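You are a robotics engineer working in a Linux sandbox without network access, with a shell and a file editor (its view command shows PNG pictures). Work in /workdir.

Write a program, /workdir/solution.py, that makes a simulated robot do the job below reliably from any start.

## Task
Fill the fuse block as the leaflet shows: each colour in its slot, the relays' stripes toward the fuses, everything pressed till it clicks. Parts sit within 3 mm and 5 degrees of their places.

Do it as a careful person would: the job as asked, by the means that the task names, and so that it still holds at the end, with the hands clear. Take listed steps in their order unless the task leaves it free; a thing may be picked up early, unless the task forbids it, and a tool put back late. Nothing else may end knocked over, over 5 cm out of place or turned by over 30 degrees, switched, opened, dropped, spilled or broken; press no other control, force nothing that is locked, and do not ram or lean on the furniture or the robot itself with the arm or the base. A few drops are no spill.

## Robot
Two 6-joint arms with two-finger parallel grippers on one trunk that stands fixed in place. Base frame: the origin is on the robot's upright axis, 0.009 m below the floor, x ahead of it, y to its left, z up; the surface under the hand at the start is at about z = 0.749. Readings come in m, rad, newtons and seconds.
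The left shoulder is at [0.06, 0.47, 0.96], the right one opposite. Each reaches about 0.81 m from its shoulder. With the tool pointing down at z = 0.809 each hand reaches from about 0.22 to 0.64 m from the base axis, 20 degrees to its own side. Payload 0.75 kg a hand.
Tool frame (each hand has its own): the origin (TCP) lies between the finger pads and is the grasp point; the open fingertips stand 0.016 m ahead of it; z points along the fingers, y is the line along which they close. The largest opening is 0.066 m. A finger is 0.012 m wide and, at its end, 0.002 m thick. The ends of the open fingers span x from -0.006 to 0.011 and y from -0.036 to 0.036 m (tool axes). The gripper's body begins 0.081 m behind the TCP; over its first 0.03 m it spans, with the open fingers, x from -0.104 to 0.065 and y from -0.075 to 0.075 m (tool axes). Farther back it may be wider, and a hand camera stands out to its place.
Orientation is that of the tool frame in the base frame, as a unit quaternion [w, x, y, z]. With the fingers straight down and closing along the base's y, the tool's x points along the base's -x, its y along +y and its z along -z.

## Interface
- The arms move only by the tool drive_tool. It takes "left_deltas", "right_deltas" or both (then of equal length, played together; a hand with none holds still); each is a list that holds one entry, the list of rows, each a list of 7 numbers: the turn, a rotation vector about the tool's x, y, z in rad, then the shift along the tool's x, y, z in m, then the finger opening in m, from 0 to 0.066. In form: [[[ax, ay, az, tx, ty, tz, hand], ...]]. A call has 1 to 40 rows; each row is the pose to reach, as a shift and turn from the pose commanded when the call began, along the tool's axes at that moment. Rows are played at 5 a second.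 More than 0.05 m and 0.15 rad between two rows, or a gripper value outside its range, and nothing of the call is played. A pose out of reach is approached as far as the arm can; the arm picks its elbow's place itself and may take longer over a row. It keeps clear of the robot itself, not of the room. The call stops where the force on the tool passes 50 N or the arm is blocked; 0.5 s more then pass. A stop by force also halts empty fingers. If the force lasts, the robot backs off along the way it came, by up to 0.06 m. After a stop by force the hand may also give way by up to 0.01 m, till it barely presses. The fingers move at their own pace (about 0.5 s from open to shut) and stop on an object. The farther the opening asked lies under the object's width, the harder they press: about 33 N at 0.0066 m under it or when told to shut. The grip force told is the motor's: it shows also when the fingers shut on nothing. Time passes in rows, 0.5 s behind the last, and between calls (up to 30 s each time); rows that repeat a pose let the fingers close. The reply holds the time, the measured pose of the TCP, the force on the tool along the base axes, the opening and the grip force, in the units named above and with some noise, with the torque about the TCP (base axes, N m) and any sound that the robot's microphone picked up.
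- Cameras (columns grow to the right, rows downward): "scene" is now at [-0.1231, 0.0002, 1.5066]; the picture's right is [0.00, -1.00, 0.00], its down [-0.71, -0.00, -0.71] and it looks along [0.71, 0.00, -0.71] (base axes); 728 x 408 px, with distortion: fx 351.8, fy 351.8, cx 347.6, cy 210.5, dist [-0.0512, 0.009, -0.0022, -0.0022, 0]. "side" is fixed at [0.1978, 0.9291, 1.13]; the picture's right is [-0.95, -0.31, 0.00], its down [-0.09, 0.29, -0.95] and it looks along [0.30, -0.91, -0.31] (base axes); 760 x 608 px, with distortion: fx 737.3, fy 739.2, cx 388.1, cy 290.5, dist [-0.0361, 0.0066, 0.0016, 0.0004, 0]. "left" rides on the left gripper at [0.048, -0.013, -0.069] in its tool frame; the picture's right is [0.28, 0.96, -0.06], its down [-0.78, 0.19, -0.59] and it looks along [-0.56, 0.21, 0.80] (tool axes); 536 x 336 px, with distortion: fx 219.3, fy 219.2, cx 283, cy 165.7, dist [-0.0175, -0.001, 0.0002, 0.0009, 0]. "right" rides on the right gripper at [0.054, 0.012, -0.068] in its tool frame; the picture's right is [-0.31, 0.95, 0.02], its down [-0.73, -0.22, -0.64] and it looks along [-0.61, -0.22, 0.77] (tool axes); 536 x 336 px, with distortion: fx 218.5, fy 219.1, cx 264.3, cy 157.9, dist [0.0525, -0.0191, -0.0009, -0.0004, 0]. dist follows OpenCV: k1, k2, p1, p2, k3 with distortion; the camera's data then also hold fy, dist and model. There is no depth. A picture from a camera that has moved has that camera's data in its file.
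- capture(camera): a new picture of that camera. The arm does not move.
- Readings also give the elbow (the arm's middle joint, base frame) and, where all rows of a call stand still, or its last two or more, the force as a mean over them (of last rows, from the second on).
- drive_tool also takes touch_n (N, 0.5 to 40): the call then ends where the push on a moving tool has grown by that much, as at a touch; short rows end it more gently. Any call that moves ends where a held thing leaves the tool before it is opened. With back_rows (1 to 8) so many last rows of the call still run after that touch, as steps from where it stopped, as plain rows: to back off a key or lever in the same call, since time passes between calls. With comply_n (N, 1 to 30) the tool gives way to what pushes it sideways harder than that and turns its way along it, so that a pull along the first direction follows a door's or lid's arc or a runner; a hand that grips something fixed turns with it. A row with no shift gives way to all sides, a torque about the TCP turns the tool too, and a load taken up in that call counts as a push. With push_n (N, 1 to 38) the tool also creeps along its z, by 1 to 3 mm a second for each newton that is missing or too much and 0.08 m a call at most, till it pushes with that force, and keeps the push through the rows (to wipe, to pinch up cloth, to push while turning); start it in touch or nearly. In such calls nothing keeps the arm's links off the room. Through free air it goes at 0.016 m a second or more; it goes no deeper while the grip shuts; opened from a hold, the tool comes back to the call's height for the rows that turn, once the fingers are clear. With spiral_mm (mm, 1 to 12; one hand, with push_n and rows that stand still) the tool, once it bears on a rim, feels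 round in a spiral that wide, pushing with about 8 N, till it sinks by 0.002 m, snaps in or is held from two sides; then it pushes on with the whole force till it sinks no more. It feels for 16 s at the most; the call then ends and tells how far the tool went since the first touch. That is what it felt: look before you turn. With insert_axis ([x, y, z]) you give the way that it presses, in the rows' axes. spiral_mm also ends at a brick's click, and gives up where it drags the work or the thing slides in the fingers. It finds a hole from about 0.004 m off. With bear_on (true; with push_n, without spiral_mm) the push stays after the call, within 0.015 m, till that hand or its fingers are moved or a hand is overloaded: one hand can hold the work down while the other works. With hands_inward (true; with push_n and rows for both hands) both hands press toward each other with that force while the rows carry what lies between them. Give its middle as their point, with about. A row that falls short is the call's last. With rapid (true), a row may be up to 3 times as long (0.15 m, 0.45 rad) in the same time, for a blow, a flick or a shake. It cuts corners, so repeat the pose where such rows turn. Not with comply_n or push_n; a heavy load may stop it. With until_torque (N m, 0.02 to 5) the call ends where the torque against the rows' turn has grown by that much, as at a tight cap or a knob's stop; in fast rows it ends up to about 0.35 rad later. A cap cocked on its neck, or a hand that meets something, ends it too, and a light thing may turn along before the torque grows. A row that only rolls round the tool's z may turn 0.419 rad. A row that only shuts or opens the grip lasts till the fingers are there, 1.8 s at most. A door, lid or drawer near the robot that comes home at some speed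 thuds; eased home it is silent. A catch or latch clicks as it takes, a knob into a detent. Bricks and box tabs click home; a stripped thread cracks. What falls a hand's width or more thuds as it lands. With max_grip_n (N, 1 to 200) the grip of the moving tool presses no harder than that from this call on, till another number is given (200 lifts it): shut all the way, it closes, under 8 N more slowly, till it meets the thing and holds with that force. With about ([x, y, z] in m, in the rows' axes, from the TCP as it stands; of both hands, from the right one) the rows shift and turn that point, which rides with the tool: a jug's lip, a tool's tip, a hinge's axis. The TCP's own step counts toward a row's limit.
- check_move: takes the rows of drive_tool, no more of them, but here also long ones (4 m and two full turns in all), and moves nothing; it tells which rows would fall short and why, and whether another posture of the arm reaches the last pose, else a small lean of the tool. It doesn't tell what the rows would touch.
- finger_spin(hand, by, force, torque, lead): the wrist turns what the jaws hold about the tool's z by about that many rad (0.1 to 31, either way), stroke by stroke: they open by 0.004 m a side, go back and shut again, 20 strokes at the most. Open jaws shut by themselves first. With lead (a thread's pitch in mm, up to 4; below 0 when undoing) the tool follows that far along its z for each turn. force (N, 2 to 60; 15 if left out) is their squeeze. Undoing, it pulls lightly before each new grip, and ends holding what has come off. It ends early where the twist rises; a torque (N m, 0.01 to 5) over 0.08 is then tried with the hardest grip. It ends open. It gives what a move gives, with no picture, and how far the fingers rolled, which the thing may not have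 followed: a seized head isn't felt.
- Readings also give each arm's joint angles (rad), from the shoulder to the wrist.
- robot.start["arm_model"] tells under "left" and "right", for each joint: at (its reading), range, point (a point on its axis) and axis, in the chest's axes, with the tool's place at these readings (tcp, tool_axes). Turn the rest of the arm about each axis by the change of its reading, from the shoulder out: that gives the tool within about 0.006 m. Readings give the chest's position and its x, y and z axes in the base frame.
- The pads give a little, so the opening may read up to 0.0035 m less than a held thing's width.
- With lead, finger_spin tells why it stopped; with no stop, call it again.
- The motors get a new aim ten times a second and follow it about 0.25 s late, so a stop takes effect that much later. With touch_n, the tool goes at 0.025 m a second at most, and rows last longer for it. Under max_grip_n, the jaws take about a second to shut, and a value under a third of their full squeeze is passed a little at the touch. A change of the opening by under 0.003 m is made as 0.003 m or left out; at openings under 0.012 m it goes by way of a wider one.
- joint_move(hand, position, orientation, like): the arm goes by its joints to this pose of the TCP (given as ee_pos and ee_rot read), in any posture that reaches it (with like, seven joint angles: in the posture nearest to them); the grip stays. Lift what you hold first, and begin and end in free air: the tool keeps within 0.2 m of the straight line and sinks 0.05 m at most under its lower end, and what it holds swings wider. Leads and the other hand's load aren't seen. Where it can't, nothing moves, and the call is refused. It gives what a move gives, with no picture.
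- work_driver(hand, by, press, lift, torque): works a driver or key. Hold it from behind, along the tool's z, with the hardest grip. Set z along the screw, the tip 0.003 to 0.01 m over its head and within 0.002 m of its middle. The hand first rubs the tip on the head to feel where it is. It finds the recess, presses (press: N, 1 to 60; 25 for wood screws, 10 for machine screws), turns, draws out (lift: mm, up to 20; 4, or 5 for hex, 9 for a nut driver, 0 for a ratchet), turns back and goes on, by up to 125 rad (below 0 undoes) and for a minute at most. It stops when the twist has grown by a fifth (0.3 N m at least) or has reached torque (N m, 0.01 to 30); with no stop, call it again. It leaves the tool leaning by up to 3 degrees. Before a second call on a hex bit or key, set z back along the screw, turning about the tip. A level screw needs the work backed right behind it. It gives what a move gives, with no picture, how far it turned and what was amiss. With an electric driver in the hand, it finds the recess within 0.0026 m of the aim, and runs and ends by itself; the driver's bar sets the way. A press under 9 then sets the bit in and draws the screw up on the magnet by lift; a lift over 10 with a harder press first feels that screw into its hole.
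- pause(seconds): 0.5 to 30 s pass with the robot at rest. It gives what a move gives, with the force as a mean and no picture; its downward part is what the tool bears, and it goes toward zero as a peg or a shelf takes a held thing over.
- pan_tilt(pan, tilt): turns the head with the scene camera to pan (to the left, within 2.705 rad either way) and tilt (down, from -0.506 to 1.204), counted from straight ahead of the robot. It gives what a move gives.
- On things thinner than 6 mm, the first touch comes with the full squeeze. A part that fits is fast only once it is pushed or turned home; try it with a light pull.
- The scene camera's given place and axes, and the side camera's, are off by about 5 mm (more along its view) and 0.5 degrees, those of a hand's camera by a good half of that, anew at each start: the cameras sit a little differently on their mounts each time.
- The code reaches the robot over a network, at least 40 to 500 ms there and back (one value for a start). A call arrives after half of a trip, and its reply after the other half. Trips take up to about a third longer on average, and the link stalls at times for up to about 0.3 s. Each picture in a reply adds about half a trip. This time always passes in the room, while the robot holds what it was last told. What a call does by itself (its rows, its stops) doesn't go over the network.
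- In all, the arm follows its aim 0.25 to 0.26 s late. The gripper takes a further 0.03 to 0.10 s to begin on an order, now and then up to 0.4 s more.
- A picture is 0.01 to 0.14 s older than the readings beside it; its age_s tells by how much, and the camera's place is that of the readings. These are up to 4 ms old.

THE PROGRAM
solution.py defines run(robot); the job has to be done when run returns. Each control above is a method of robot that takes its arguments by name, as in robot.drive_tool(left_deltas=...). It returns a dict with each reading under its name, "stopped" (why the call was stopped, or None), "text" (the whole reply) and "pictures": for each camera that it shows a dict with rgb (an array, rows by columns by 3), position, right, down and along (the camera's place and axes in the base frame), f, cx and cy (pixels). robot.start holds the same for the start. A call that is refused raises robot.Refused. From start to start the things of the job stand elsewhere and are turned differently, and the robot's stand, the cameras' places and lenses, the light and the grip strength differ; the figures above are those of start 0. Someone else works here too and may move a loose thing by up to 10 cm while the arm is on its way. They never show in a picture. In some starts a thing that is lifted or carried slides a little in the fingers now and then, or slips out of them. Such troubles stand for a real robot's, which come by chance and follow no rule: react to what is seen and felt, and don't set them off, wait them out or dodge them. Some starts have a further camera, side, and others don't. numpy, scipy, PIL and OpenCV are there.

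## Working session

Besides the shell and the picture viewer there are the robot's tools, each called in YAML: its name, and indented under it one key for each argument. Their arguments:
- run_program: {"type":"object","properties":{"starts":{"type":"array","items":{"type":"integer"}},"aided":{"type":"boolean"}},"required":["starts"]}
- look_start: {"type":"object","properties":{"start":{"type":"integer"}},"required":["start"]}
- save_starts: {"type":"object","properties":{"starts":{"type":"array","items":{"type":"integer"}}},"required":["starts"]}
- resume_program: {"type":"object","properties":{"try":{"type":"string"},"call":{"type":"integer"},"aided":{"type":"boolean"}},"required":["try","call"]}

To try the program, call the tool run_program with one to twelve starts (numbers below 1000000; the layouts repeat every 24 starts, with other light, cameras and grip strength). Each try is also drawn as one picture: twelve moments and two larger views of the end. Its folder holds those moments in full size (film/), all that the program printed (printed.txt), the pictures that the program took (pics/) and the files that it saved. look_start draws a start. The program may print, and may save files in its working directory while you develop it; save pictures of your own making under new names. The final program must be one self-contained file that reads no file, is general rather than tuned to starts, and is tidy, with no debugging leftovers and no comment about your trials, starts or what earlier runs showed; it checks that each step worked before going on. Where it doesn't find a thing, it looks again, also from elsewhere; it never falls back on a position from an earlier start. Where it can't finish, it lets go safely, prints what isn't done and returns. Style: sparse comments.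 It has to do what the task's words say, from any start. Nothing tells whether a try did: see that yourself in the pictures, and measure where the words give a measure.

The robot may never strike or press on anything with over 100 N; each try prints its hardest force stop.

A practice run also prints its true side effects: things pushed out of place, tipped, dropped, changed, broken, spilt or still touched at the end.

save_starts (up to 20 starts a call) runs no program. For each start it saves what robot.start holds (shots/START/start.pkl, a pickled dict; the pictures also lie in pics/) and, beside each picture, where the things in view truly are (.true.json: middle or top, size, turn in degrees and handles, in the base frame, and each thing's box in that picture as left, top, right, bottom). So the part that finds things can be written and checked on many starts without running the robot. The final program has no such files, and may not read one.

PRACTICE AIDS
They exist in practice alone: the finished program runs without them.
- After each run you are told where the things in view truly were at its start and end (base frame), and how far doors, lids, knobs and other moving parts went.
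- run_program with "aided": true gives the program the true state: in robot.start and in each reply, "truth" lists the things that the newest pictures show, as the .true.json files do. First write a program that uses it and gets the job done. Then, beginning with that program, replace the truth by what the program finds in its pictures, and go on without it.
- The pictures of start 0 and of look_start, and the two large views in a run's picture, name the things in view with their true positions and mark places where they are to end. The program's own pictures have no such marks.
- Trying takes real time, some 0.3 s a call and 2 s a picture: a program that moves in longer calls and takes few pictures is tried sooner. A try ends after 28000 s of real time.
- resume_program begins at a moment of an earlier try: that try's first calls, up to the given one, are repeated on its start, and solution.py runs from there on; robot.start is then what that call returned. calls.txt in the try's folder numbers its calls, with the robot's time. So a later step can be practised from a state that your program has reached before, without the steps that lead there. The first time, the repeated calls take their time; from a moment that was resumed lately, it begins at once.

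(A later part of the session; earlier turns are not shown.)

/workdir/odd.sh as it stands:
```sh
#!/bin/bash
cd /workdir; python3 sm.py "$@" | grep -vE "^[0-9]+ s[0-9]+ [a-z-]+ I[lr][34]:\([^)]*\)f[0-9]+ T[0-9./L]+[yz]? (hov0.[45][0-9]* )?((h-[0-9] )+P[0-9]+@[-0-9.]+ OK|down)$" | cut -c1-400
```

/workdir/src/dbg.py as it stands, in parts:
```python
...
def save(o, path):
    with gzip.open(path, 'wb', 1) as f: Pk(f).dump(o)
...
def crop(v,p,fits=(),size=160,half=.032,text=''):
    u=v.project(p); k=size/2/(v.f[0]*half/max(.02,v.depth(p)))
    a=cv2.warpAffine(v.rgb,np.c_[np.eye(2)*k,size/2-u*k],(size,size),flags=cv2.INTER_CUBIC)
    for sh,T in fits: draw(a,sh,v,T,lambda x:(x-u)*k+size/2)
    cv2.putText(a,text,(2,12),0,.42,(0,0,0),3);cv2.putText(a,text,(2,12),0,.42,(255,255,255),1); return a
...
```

```bash
cd /workdir; md5sum solution.py; cat rep.sh; ls runs/061_start2001 runs/061_start2001/film; grep -c . runs/061_start2001/calls.txt; grep -v -E "s (drive_tool|capture|joint_move|pause|pan_tilt)$" runs/061_start2001/calls.txt | head; ls runs/061_start2001/pics/*.png | sort -t/ -k4 -n | tail -8
```

```text
ee11850efcb143c8cbb9687d4ae74a11  solution.py
#!/bin/bash
cd /workdir; date; for d in runs/$(printf %03d $1)_*; do echo $d snap $(grep -c snap $d/notes.txt) pop $(grep -c "pop" $d/notes.txt) thud $(grep -c thud $d/notes.txt) caught $(grep -c CAUGHT $d/notes.txt); done
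./odd.sh $1 | sed -E 's/TWIST -?[0-9]+ /w/g; s/P[0-9]+@8[0-9.]+ //g' | grep -vE "^[0-9]+ s[0-9]+ [a-z-]+( I[lr][34]:\([^)]*\)f[0-9]+ T[0-9./L]+[yz]? (h-?[0-9] )+P[0-9]+@[-0-9.]+ (w[-0-9.]+ )*(P[0-9]+@[-0-9.]+ )?(h-[0-9]+ TAMP 0.[7-9][0-9]* f[0-9]+ TAMPED True \[[^]]*\] )?OK)?$"
runs/061_start2001:
calls.txt
film
film.png
pics
printed.txt
solution.py

runs/061_start2001/film:
00_0s.png
01_47s.png
02_103s.png
03_151s.png
04_251s.png
05_352s.png
06_544s.png
07_752s.png
08_926s.png
09_1085s.png
10_1340s.png
11_1501s.png
833
runs/061_start2001/pics/859_right.png
runs/061_start2001/pics/861_right.png
runs/061_start2001/pics/877_left.png
runs/061_start2001/pics/879_left.png
runs/061_start2001/pics/883_right.png
runs/061_start2001/pics/885_right.png
runs/061_start2001/pics/887_right.png
runs/061_start2001/pics/889_right.png
```

```bash
cd /workdir && cat > endv.py <<'E'
import sys,glob
from PIL import Image,ImageDraw
ds=sorted(glob.glob(f'runs/{int(sys.argv[1]):03d}_*'))
for k,name in ((0,'a'),(3,'b')):
    M=Image.new('RGB',(536*3+420,336*3))
    for r,d in enumerate(ds[k:k+3]):
        P=sorted(glob.glob(d+'/pics/*.png'),key=lambda f:int(f.split('/')[-1].split('_')[0]))[-6:]
        for c,f in enumerate((P[1],P[3],P[5])): M.paste(Image.open(f).convert('RGB').resize((536,336)),(536*c,336*r))
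        e=Image.open(sorted(glob.glob(d+'/film/*'))[-1]).convert('RGB'); w,h=e.size
        M.paste(e.crop((int(w*.3),int(h*.08),int(w*.7),int(h*.08+w*.32))).resize((420,336),Image.LANCZOS),(536*3,336*r))
        ImageDraw.Draw(M).text((4,336*r+4),d[5:],(255,255,0),font_size=18,stroke_width=2,stroke_fill=0)
    M.save(f'v/{name}.png')
E
python3 endv.py 61
```

```text
(no output)
```

View /workdir/v/a.png

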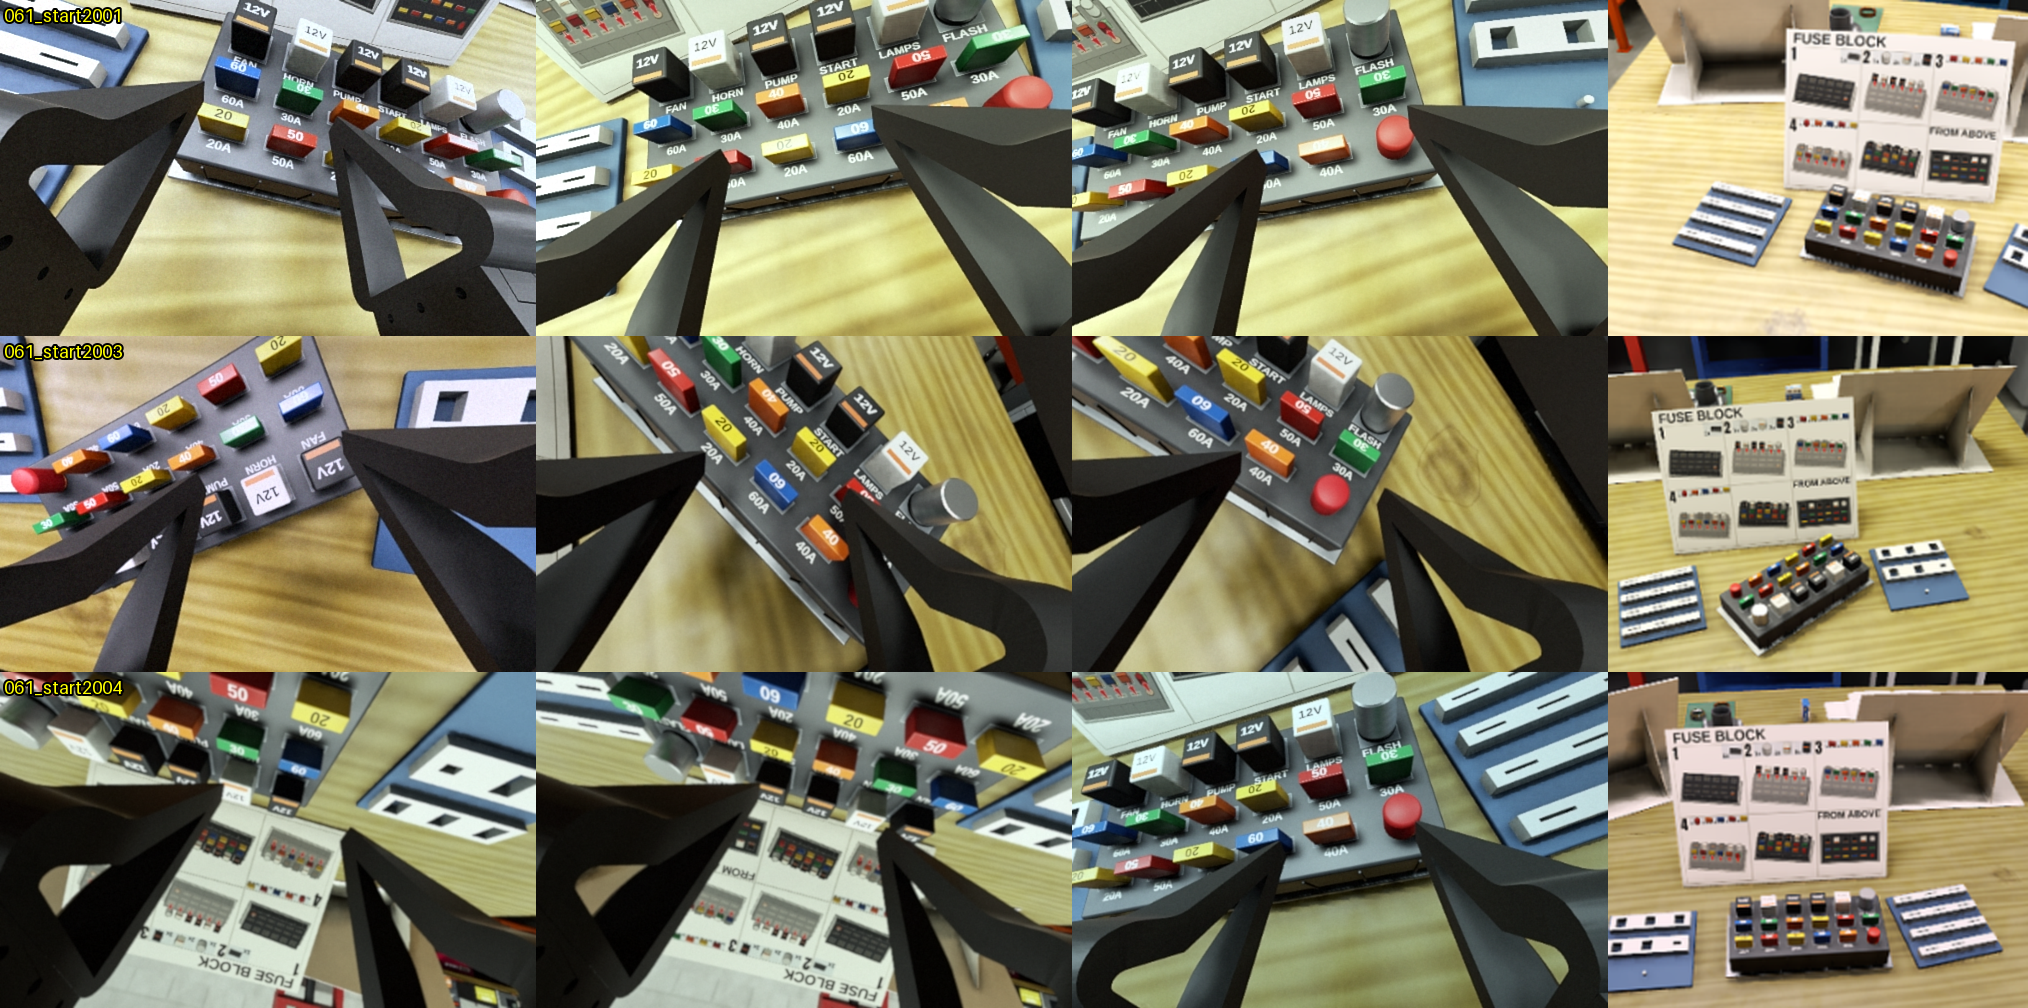

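View /workdir/v/b.png

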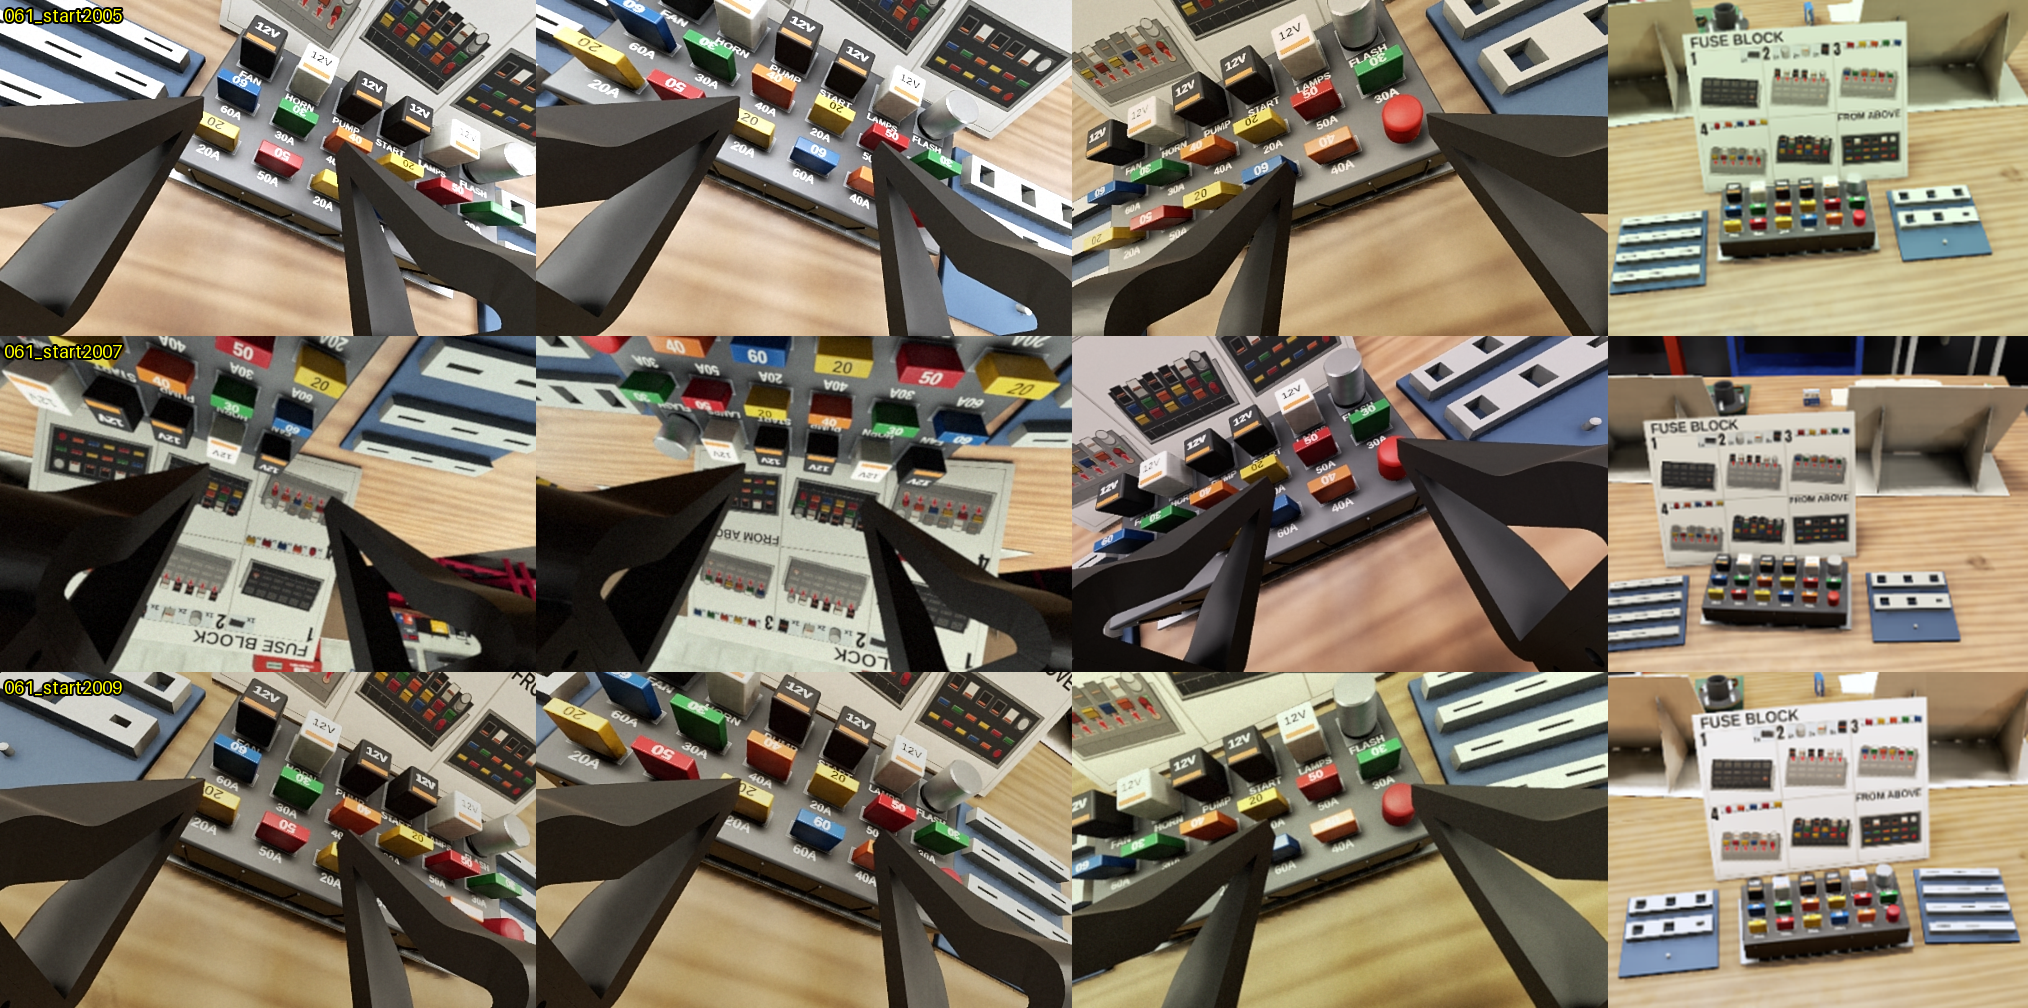

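run_program:
  starts: [2002,2006,2008,2010,2011,2012]

```text
start 2002: the program ran to its end; ended at 1480 s after 815 calls; force stops 0; side effects: none; picture: runs/062_start2002/film.png
truly, at the start (base frame, m): fuse block middle [0.513, -0.107, 0.771], turned -79.0 degrees; cube relay middle [0.605, -0.478, 0.751], turned 134.0 degrees; cube relay middle [0.533, -0.379, 0.765], turned -119.0 degrees; cube relay middle [0.521, -0.326, 0.765], turned -35.0 degrees; cube relay middle [0.699, -0.426, 0.751], turned -88.0 degrees; cube relay middle [0.673, -0.49, 0.751], turned -38.0 degrees; flasher can middle [0.345, -0.403, 0.752], turned 31.0 degrees; blade fuse middle [0.425, 0.255, 0.744], turned 153.0 degrees; blade fuse middle [0.508, 0.368, 0.741], turned -158.0 degrees; blade fuse middle [0.41, 0.07, 0.748], turned -68.0 degrees; blade fuse middle [0.411, 0.332, 0.741], turned -105.0 degrees; blade fuse middle [0.332, 0.008, 0.741], turned -46.0 degrees; blade fuse middle [0.404, 0.118, 0.747], turned -76.0 degrees; blade fuse middle [0.475, 0.161, 0.764], turned -85.0 degrees; blade fuse middle [0.519, 0.165, 0.764], turned -85.0 degrees; blade fuse middle [0.606, 0.042, 0.741], turned 72.0 degrees
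truly, at the end (base frame, m): fuse block middle [0.512, -0.107, 0.771], turned -80.0 degrees; cube relay middle [0.547, -0.078, 0.795], turned -80.0 degrees; cube relay middle [0.539, -0.033, 0.795], turned -79.0 degrees; cube relay middle [0.531, 0.011, 0.795], turned -79.0 degrees; cube relay middle [0.555, -0.122, 0.795], turned -81.0 degrees; cube relay middle [0.563, -0.166, 0.795], turned -80.0 degrees; flasher can middle [0.572, -0.21, 0.798], turned -79.0 degrees; blade fuse middle [0.486, 0.003, 0.792], turned 100.0 degrees; blade fuse middle [0.527, -0.219, 0.792], turned 100.0 degrees; blade fuse middle [0.483, -0.181, 0.792], turned 100.0 degrees; blade fuse middle [0.45, -0.004, 0.792], turned 100.0 degrees; blade fuse middle [0.518, -0.175, 0.792], turned 100.0 degrees; blade fuse middle [0.494, -0.042, 0.793], turned 100.0 degrees; blade fuse middle [0.467, -0.092, 0.792], turned -80.0 degrees; blade fuse middle [0.458, -0.048, 0.792], turned -80.0 degrees; blade fuse middle [0.51, -0.13, 0.792], turned 100.0 degrees
18 of 18 parts are seated.

start 2006: the program ran to its end; ended at 3855 s after 865 calls; force stops 0; side effects: pdc relay is still touched; picture: runs/062_start2006/film.png
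truly, at the start (base frame, m): fuse block middle [0.578, -0.075, 0.766], turned -89.0 degrees; cube relay middle [0.679, -0.412, 0.746], turned 129.0 degrees; cube relay middle [0.541, -0.333, 0.76], turned 149.0 degrees; cube relay middle [0.537, -0.278, 0.76], turned -86.0 degrees; cube relay middle [0.671, -0.332, 0.746], turned 52.0 degrees; cube relay middle [0.474, -0.304, 0.754], turned -65.0 degrees; flasher can middle [0.405, -0.233, 0.747], turned -3.0 degrees; blade fuse middle [0.712, 0.216, 0.736], turned 180.0 degrees; blade fuse middle [0.687, 0.354, 0.736], turned 100.0 degrees; blade fuse middle [0.459, 0.39, 0.736], turned 86.0 degrees; blade fuse middle [0.731, 0.282, 0.736], turned -135.0 degrees; blade fuse middle [0.365, 0.016, 0.736], turned -55.0 degrees; blade fuse middle [0.481, 0.109, 0.739], turned -9.0 degrees; blade fuse middle [0.526, 0.214, 0.759], turned -84.0 degrees; blade fuse middle [0.57, 0.219, 0.759], turned -84.0 degrees; blade fuse middle [0.544, 0.411, 0.736], turned 162.0 degrees
truly, at the end (base frame, m): fuse block middle [0.578, -0.076, 0.766], turned -89.0 degrees; cube relay middle [0.679, -0.412, 0.746], turned 129.0 degrees; cube relay middle [0.617, -0.007, 0.789], turned -89.0 degrees; cube relay middle [0.537, -0.278, 0.76], turned -86.0 degrees; cube relay middle [0.671, -0.332, 0.746], turned 52.0 degrees; cube relay middle [0.474, -0.304, 0.754], turned 96.0 degrees; flasher can middle [0.62, -0.187, 0.793], turned -89.0 degrees; blade fuse middle [0.712, 0.216, 0.736], turned 180.0 degrees; blade fuse middle [0.687, 0.354, 0.736], turned 100.0 degrees; blade fuse middle [0.459, 0.39, 0.736], turned 86.0 degrees; blade fuse middle [0.731, 0.282, 0.736], turned -135.0 degrees; blade fuse middle [0.365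, 0.016, 0.736], turned -55.0 degrees; blade fuse middle [0.481, 0.109, 0.739], turned -9.0 degrees; blade fuse middle [0.526, 0.214, 0.759], turned -84.0 degrees; blade fuse middle [0.57, 0.219, 0.759], turned -84.0 degrees; blade fuse middle [0.544, 0.411, 0.736], turned 162.0 degrees
ved
A step failed: row 1 steps farther than a row can; nothing moved
A step failed: row 1 steps farther than a row can; nothing moved
A step failed: row 1 steps farther than a row can; nothing moved
A step failed: row 1 steps farther than a row can; nothing moved
A step failed: row 1 steps farther than a row can; nothing moved
A step failed: row 1 steps farther than a row can; nothing moved
A step failed: row 1 steps farther than a row can; nothing moved
A step failed: row 1 steps farther than a row can; nothing moved
A step failed: row 1 steps farther than a row can; nothing moved
A step failed: row 1 steps farther than a row can; nothing moved
A step failed: row 1 steps farther than a row can; nothing moved
A step failed: row 1 steps farther than a row can; nothing moved
A step failed: row 1 steps farther than a row can; nothing moved
A step failed: row 1 steps farther than a row can; nothing moved
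A step failed: row 1 steps farther than a row can; nothing moved
A step failed: row 1 steps farther than a row can; nothing moved
A step failed: row 1 steps farther than a row can; nothing moved
A step failed: row 1 steps farther than a row can; nothing moved
A step failed: row 1 steps farther than a row can; nothing moved
A step failed: row 1 steps farther than a row can; nothing moved
A step failed: row 1 steps farther than a row can; nothing moved
A step failed: row 1 steps farther than a row can; nothing moved
A step failed: row 1 steps farther than a row can; nothing moved
A step failed: row 1 steps farther than a row can; nothing moved
A step failed: row 1 steps farther than a row can; nothing moved
A step failed: row 1 steps farther than a row can; nothing moved
A step failed: row 1 steps farther than a row can; nothing moved
A step failed: row 1 steps farther than a row can; nothing moved
Not done: the relay in row 1, place 2.
Not done: the relay in row 1, place 1.
Not done: the relay in row 1, place 3.
Not done: the relay in row 1, place 4.
Not done: the relay in row 1, place 5.
Not done: the fuse in row 2, place 2.
Not done: the fuse in row 2, place 1.
Not done: the fuse in row 2, place 3.
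Not done: the fuse in row 2, place 4.
Not done: the fuse in row 2, place 5.
Not done: the fuse in row 2, place 6.
Not done: the fuse in row 3, place 2.
Not done: the fuse in row 3, place 1.
Not done: the fuse in row 3, place 3.
Not done: the fuse in row 3, place 4.
Not done: the fuse in row 3, place 5.
Not done: the cap in row 3, place 6.
1 of 18 parts are seated.

start 2008: the program ran to its end; ended at 1597 s after 889 calls; force stops 0; side effects: none; picture: runs/062_start2008/film.png
truly, at the start (base frame, m): fuse block middle [0.507, 0.086, 0.779], turned -64.0 degrees; cube relay middle [0.598, -0.325, 0.759], turned -11.0 degrees; cube relay middle [0.434, 0.399, 0.773], turned 150.0 degrees; cube relay middle [0.458, 0.35, 0.773], turned -13.0 degrees; cube relay middle [0.532, -0.327, 0.759], turned 56.0 degrees; cube relay middle [0.448, -0.22, 0.759], turned 76.0 degrees; flasher can middle [0.395, -0.076, 0.76], turned -40.0 degrees; blade fuse middle [0.335, 0.124, 0.749], turned -121.0 degrees; blade fuse middle [0.544, 0.503, 0.749], turned -91.0 degrees; blade fuse middle [0.271, 0.178, 0.749], turned -125.0 degrees; blade fuse middle [0.539, 0.443, 0.749], turned -93.0 degrees; blade fuse middle [0.308, 0.488, 0.749], turned 56.0 degrees; blade fuse middle [0.604, 0.233, 0.749], turned 104.0 degrees; blade fuse middle [0.574, -0.183, 0.772], turned -81.0 degrees; blade fuse middle [0.617, -0.176, 0.772], turned -81.0 degrees; blade fuse middle [0.456, 0.495, 0.749], turned 85.0 degrees
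truly, at the end (base frame, m): fuse block middle [0.507, 0.086, 0.779], turned -64.0 degrees; cube relay middle [0.533, 0.124, 0.802], turned -65.0 degrees; cube relay middle [0.572, 0.043, 0.803], turned -64.0 degrees; cube relay middle [0.553, 0.083, 0.802], turned -65.0 degrees; cube relay middle [0.494, 0.205, 0.802], turned -64.0 degrees; cube relay middle [0.514, 0.164, 0.802], turned -65.0 degrees; flasher can middle [0.592, 0.002, 0.805], turned 114.0 degrees; blade fuse middle [0.453, 0.185, 0.8], turned 116.0 degrees; blade fuse middle [0.472, 0.145, 0.8], turned 116.0 degrees; blade fuse middle [0.499, 0.007, 0.8], turned 116.0 degrees; blade fuse middle [0.42, 0.169, 0.8], turned 116.0 degrees; blade fuse middle [0.44, 0.129, 0.8], turned 116.0 degrees; blade fuse middle [0.551, -0.018, 0.8], turned 116.0 degrees; blade fuse middle [0.512, 0.063, 0.8], turned -64.0 degrees; blade fuse middle [0.531, 0.022, 0.8], turned -64.0 degrees; blade fuse middle [0.46, 0.088, 0.8], turned 116.0 degrees
A step failed: out of reach
18 of 18 parts are seated.

start 2010: the program ran to its end; ended at 1484 s after 858 calls; force stops 0; side effects: none; picture: runs/062_start2010/film.png
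truly, at the start (base frame, m): fuse block middle [0.489, 0.093, 0.775], turned -90.0 degrees; cube relay middle [0.479, -0.114, 0.763], turned 140.0 degrees; cube relay middle [0.554, -0.111, 0.769], turned 142.0 degrees; cube relay middle [0.566, -0.165, 0.769], turned 60.0 degrees; cube relay middle [0.569, -0.272, 0.755], turned -74.0 degrees; cube relay middle [0.628, -0.299, 0.755], turned -27.0 degrees; flasher can middle [0.694, -0.18, 0.756], turned -22.0 degrees; blade fuse middle [0.644, 0.497, 0.745], turned 73.0 degrees; blade fuse middle [0.307, 0.225, 0.745], turned -12.0 degrees; blade fuse middle [0.216, 0.301, 0.745], turned 15.0 degrees; blade fuse middle [0.539, 0.286, 0.745], turned 16.0 degrees; blade fuse middle [0.264, 0.365, 0.745], turned -138.0 degrees; blade fuse middle [0.475, 0.478, 0.75], turned 136.0 degrees; blade fuse middle [0.413, 0.373, 0.768], turned -83.0 degrees; blade fuse middle [0.457, 0.379, 0.768], turned -83.0 degrees; blade fuse middle [0.557, 0.378, 0.745], turned 138.0 degrees
truly, at the end (base frame, m): fuse block middle [0.489, 0.093, 0.775], turned -90.0 degrees; cube relay middle [0.529, 0.071, 0.799], turned -90.0 degrees; cube relay middle [0.53, 0.16, 0.798], turned -90.0 degrees; cube relay middle [0.529, 0.115, 0.798], turned -89.0 degrees; cube relay middle [0.53, 0.205, 0.798], turned -89.0 degrees; cube relay middle [0.529, 0.025, 0.798], turned -90.0 degrees; flasher can middle [0.529, -0.02, 0.801], turned 88.0 degrees; blade fuse middle [0.447, 0.071, 0.796], turned 90.0 degrees; blade fuse middle [0.484, 0.161, 0.796], turned 90.0 degrees; blade fuse middle [0.447, 0.025, 0.796], turned 90.0 degrees; blade fuse middle [0.448, 0.206, 0.796], turned 90.0 degrees; blade fuse middle [0.448, 0.161, 0.796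], turned 90.0 degrees; blade fuse middle [0.483, -0.019, 0.796], turned 90.0 degrees; blade fuse middle [0.483, 0.071, 0.796], turned -90.0 degrees; blade fuse middle [0.483, 0.026, 0.796], turned -90.0 degrees; blade fuse middle [0.447, 0.116, 0.796], turned 90.0 degrees
18 of 18 parts are seated.

start 2011: the program ran to its end; ended at 1499 s after 879 calls; force stops 0; side effects: none; picture: runs/062_start2011/film.png
truly, at the start (base frame, m): fuse block middle [0.501, 0.125, 0.765], turned -93.0 degrees; cube relay middle [0.465, -0.274, 0.745], turned -113.0 degrees; cube relay middle [0.52, 0.413, 0.76], turned 77.0 degrees; cube relay middle [0.508, 0.36, 0.76], turned -58.0 degrees; cube relay middle [0.582, 0.348, 0.753], turned -175.0 degrees; cube relay middle [0.366, -0.218, 0.745], turned -132.0 degrees; flasher can middle [0.615, -0.208, 0.746], turned 73.0 degrees; blade fuse middle [0.44, -0.144, 0.75], turned 87.0 degrees; blade fuse middle [0.544, 0.292, 0.736], turned -169.0 degrees; blade fuse middle [0.702, 0.365, 0.736], turned -171.0 degrees; blade fuse middle [0.598, 0.52, 0.736], turned 0.0 degrees; blade fuse middle [0.676, 0.452, 0.736], turned 31.0 degrees; blade fuse middle [0.321, 0.23, 0.736], turned -67.0 degrees; blade fuse middle [0.461, -0.129, 0.758], turned -91.0 degrees; blade fuse middle [0.505, -0.13, 0.758], turned 89.0 degrees; blade fuse middle [0.407, 0.561, 0.736], turned -52.0 degrees
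truly, at the end (base frame, m): fuse block middle [0.501, 0.125, 0.765], turned -93.0 degrees; cube relay middle [0.542, 0.146, 0.789], turned -92.0 degrees; cube relay middle [0.538, 0.056, 0.789], turned -93.0 degrees; cube relay middle [0.54, 0.101, 0.789], turned -93.0 degrees; cube relay middle [0.546, 0.235, 0.789], turned -93.0 degrees; cube relay middle [0.544, 0.19, 0.789], turned -93.0 degrees; flasher can middle [0.536, 0.011, 0.792], turned -91.0 degrees; blade fuse middle [0.5, 0.238, 0.787], turned 87.0 degrees; blade fuse middle [0.49, 0.013, 0.786], turned 87.0 degrees; blade fuse middle [0.496, 0.148, 0.787], turned 87.0 degrees; blade fuse middle [0.46, 0.15, 0.787], turned 87.0 degrees; blade fuse middle [0.462, 0.195, 0.786], turned 87.0 degrees; blade fuse middle [0.498, 0.193, 0.786], turned 87.0 degrees; blade fuse middle [0.464, 0.24, 0.786], turned -93.0 degrees; blade fuse middle [0.492, 0.057, 0.786], turned 87.0 degrees; blade fuse middle [0.494, 0.103, 0.787], turned 87.0 degrees
18 of 18 parts are seated.

start 2012: the program ran to its end; ended at 1479 s after 904 calls; force stops 0; side effects: none; picture: runs/062_start2012/film.png
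truly, at the start (base frame, m): fuse block middle [0.516, -0.013, 0.778], turned -90.0 degrees; cube relay middle [0.586, -0.411, 0.758], turned 13.0 degrees; cube relay middle [0.527, -0.22, 0.772], turned -85.0 degrees; cube relay middle [0.532, -0.275, 0.772], turned -128.0 degrees; cube relay middle [0.433, -0.326, 0.759], turned -149.0 degrees; cube relay middle [0.683, -0.275, 0.758], turned 137.0 degrees; flasher can middle [0.407, -0.256, 0.759], turned -111.0 degrees; blade fuse middle [0.358, 0.366, 0.748], turned 81.0 degrees; blade fuse middle [0.343, 0.164, 0.748], turned 66.0 degrees; blade fuse middle [0.432, 0.16, 0.748], turned 113.0 degrees; blade fuse middle [0.593, 0.159, 0.748], turned -80.0 degrees; blade fuse middle [0.324, 0.373, 0.748], turned -147.0 degrees; blade fuse middle [0.408, -0.006, 0.748], turned 30.0 degrees; blade fuse middle [0.466, 0.271, 0.771], turned -85.0 degrees; blade fuse middle [0.51, 0.275, 0.771], turned -85.0 degrees; blade fuse middle [0.503, 0.379, 0.748], turned 4.0 degrees
truly, at the end (base frame, m): fuse block middle [0.515, -0.013, 0.778], turned -90.0 degrees; cube relay middle [0.555, 0.099, 0.801], turned -90.0 degrees; cube relay middle [0.555, 0.055, 0.801], turned -90.0 degrees; cube relay middle [0.555, 0.01, 0.802], turned -90.0 degrees; cube relay middle [0.555, -0.035, 0.802], turned -90.0 degrees; cube relay middle [0.555, -0.08, 0.801], turned -89.0 degrees; flasher can middle [0.555, -0.126, 0.805], turned -88.0 degrees; blade fuse middle [0.473, -0.035, 0.799], turned 90.0 degrees; blade fuse middle [0.509, -0.126, 0.799], turned 90.0 degrees; blade fuse middle [0.473, -0.081, 0.799], turned 90.0 degrees; blade fuse middle [0.473, 0.1, 0.799], turned 90.0 degrees; blade fuse middle [0.509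, -0.081, 0.799], turned 90.0 degrees; blade fuse middle [0.509, 0.055, 0.799], turned 90.0 degrees; blade fuse middle [0.473, 0.01, 0.799], turned -90.0 degrees; blade fuse middle [0.473, 0.055, 0.799], turned -90.0 degrees; blade fuse middle [0.509, -0.036, 0.799], turned 90.0 degrees
A step failed: the part slipped out
18 of 18 parts are seated.
```

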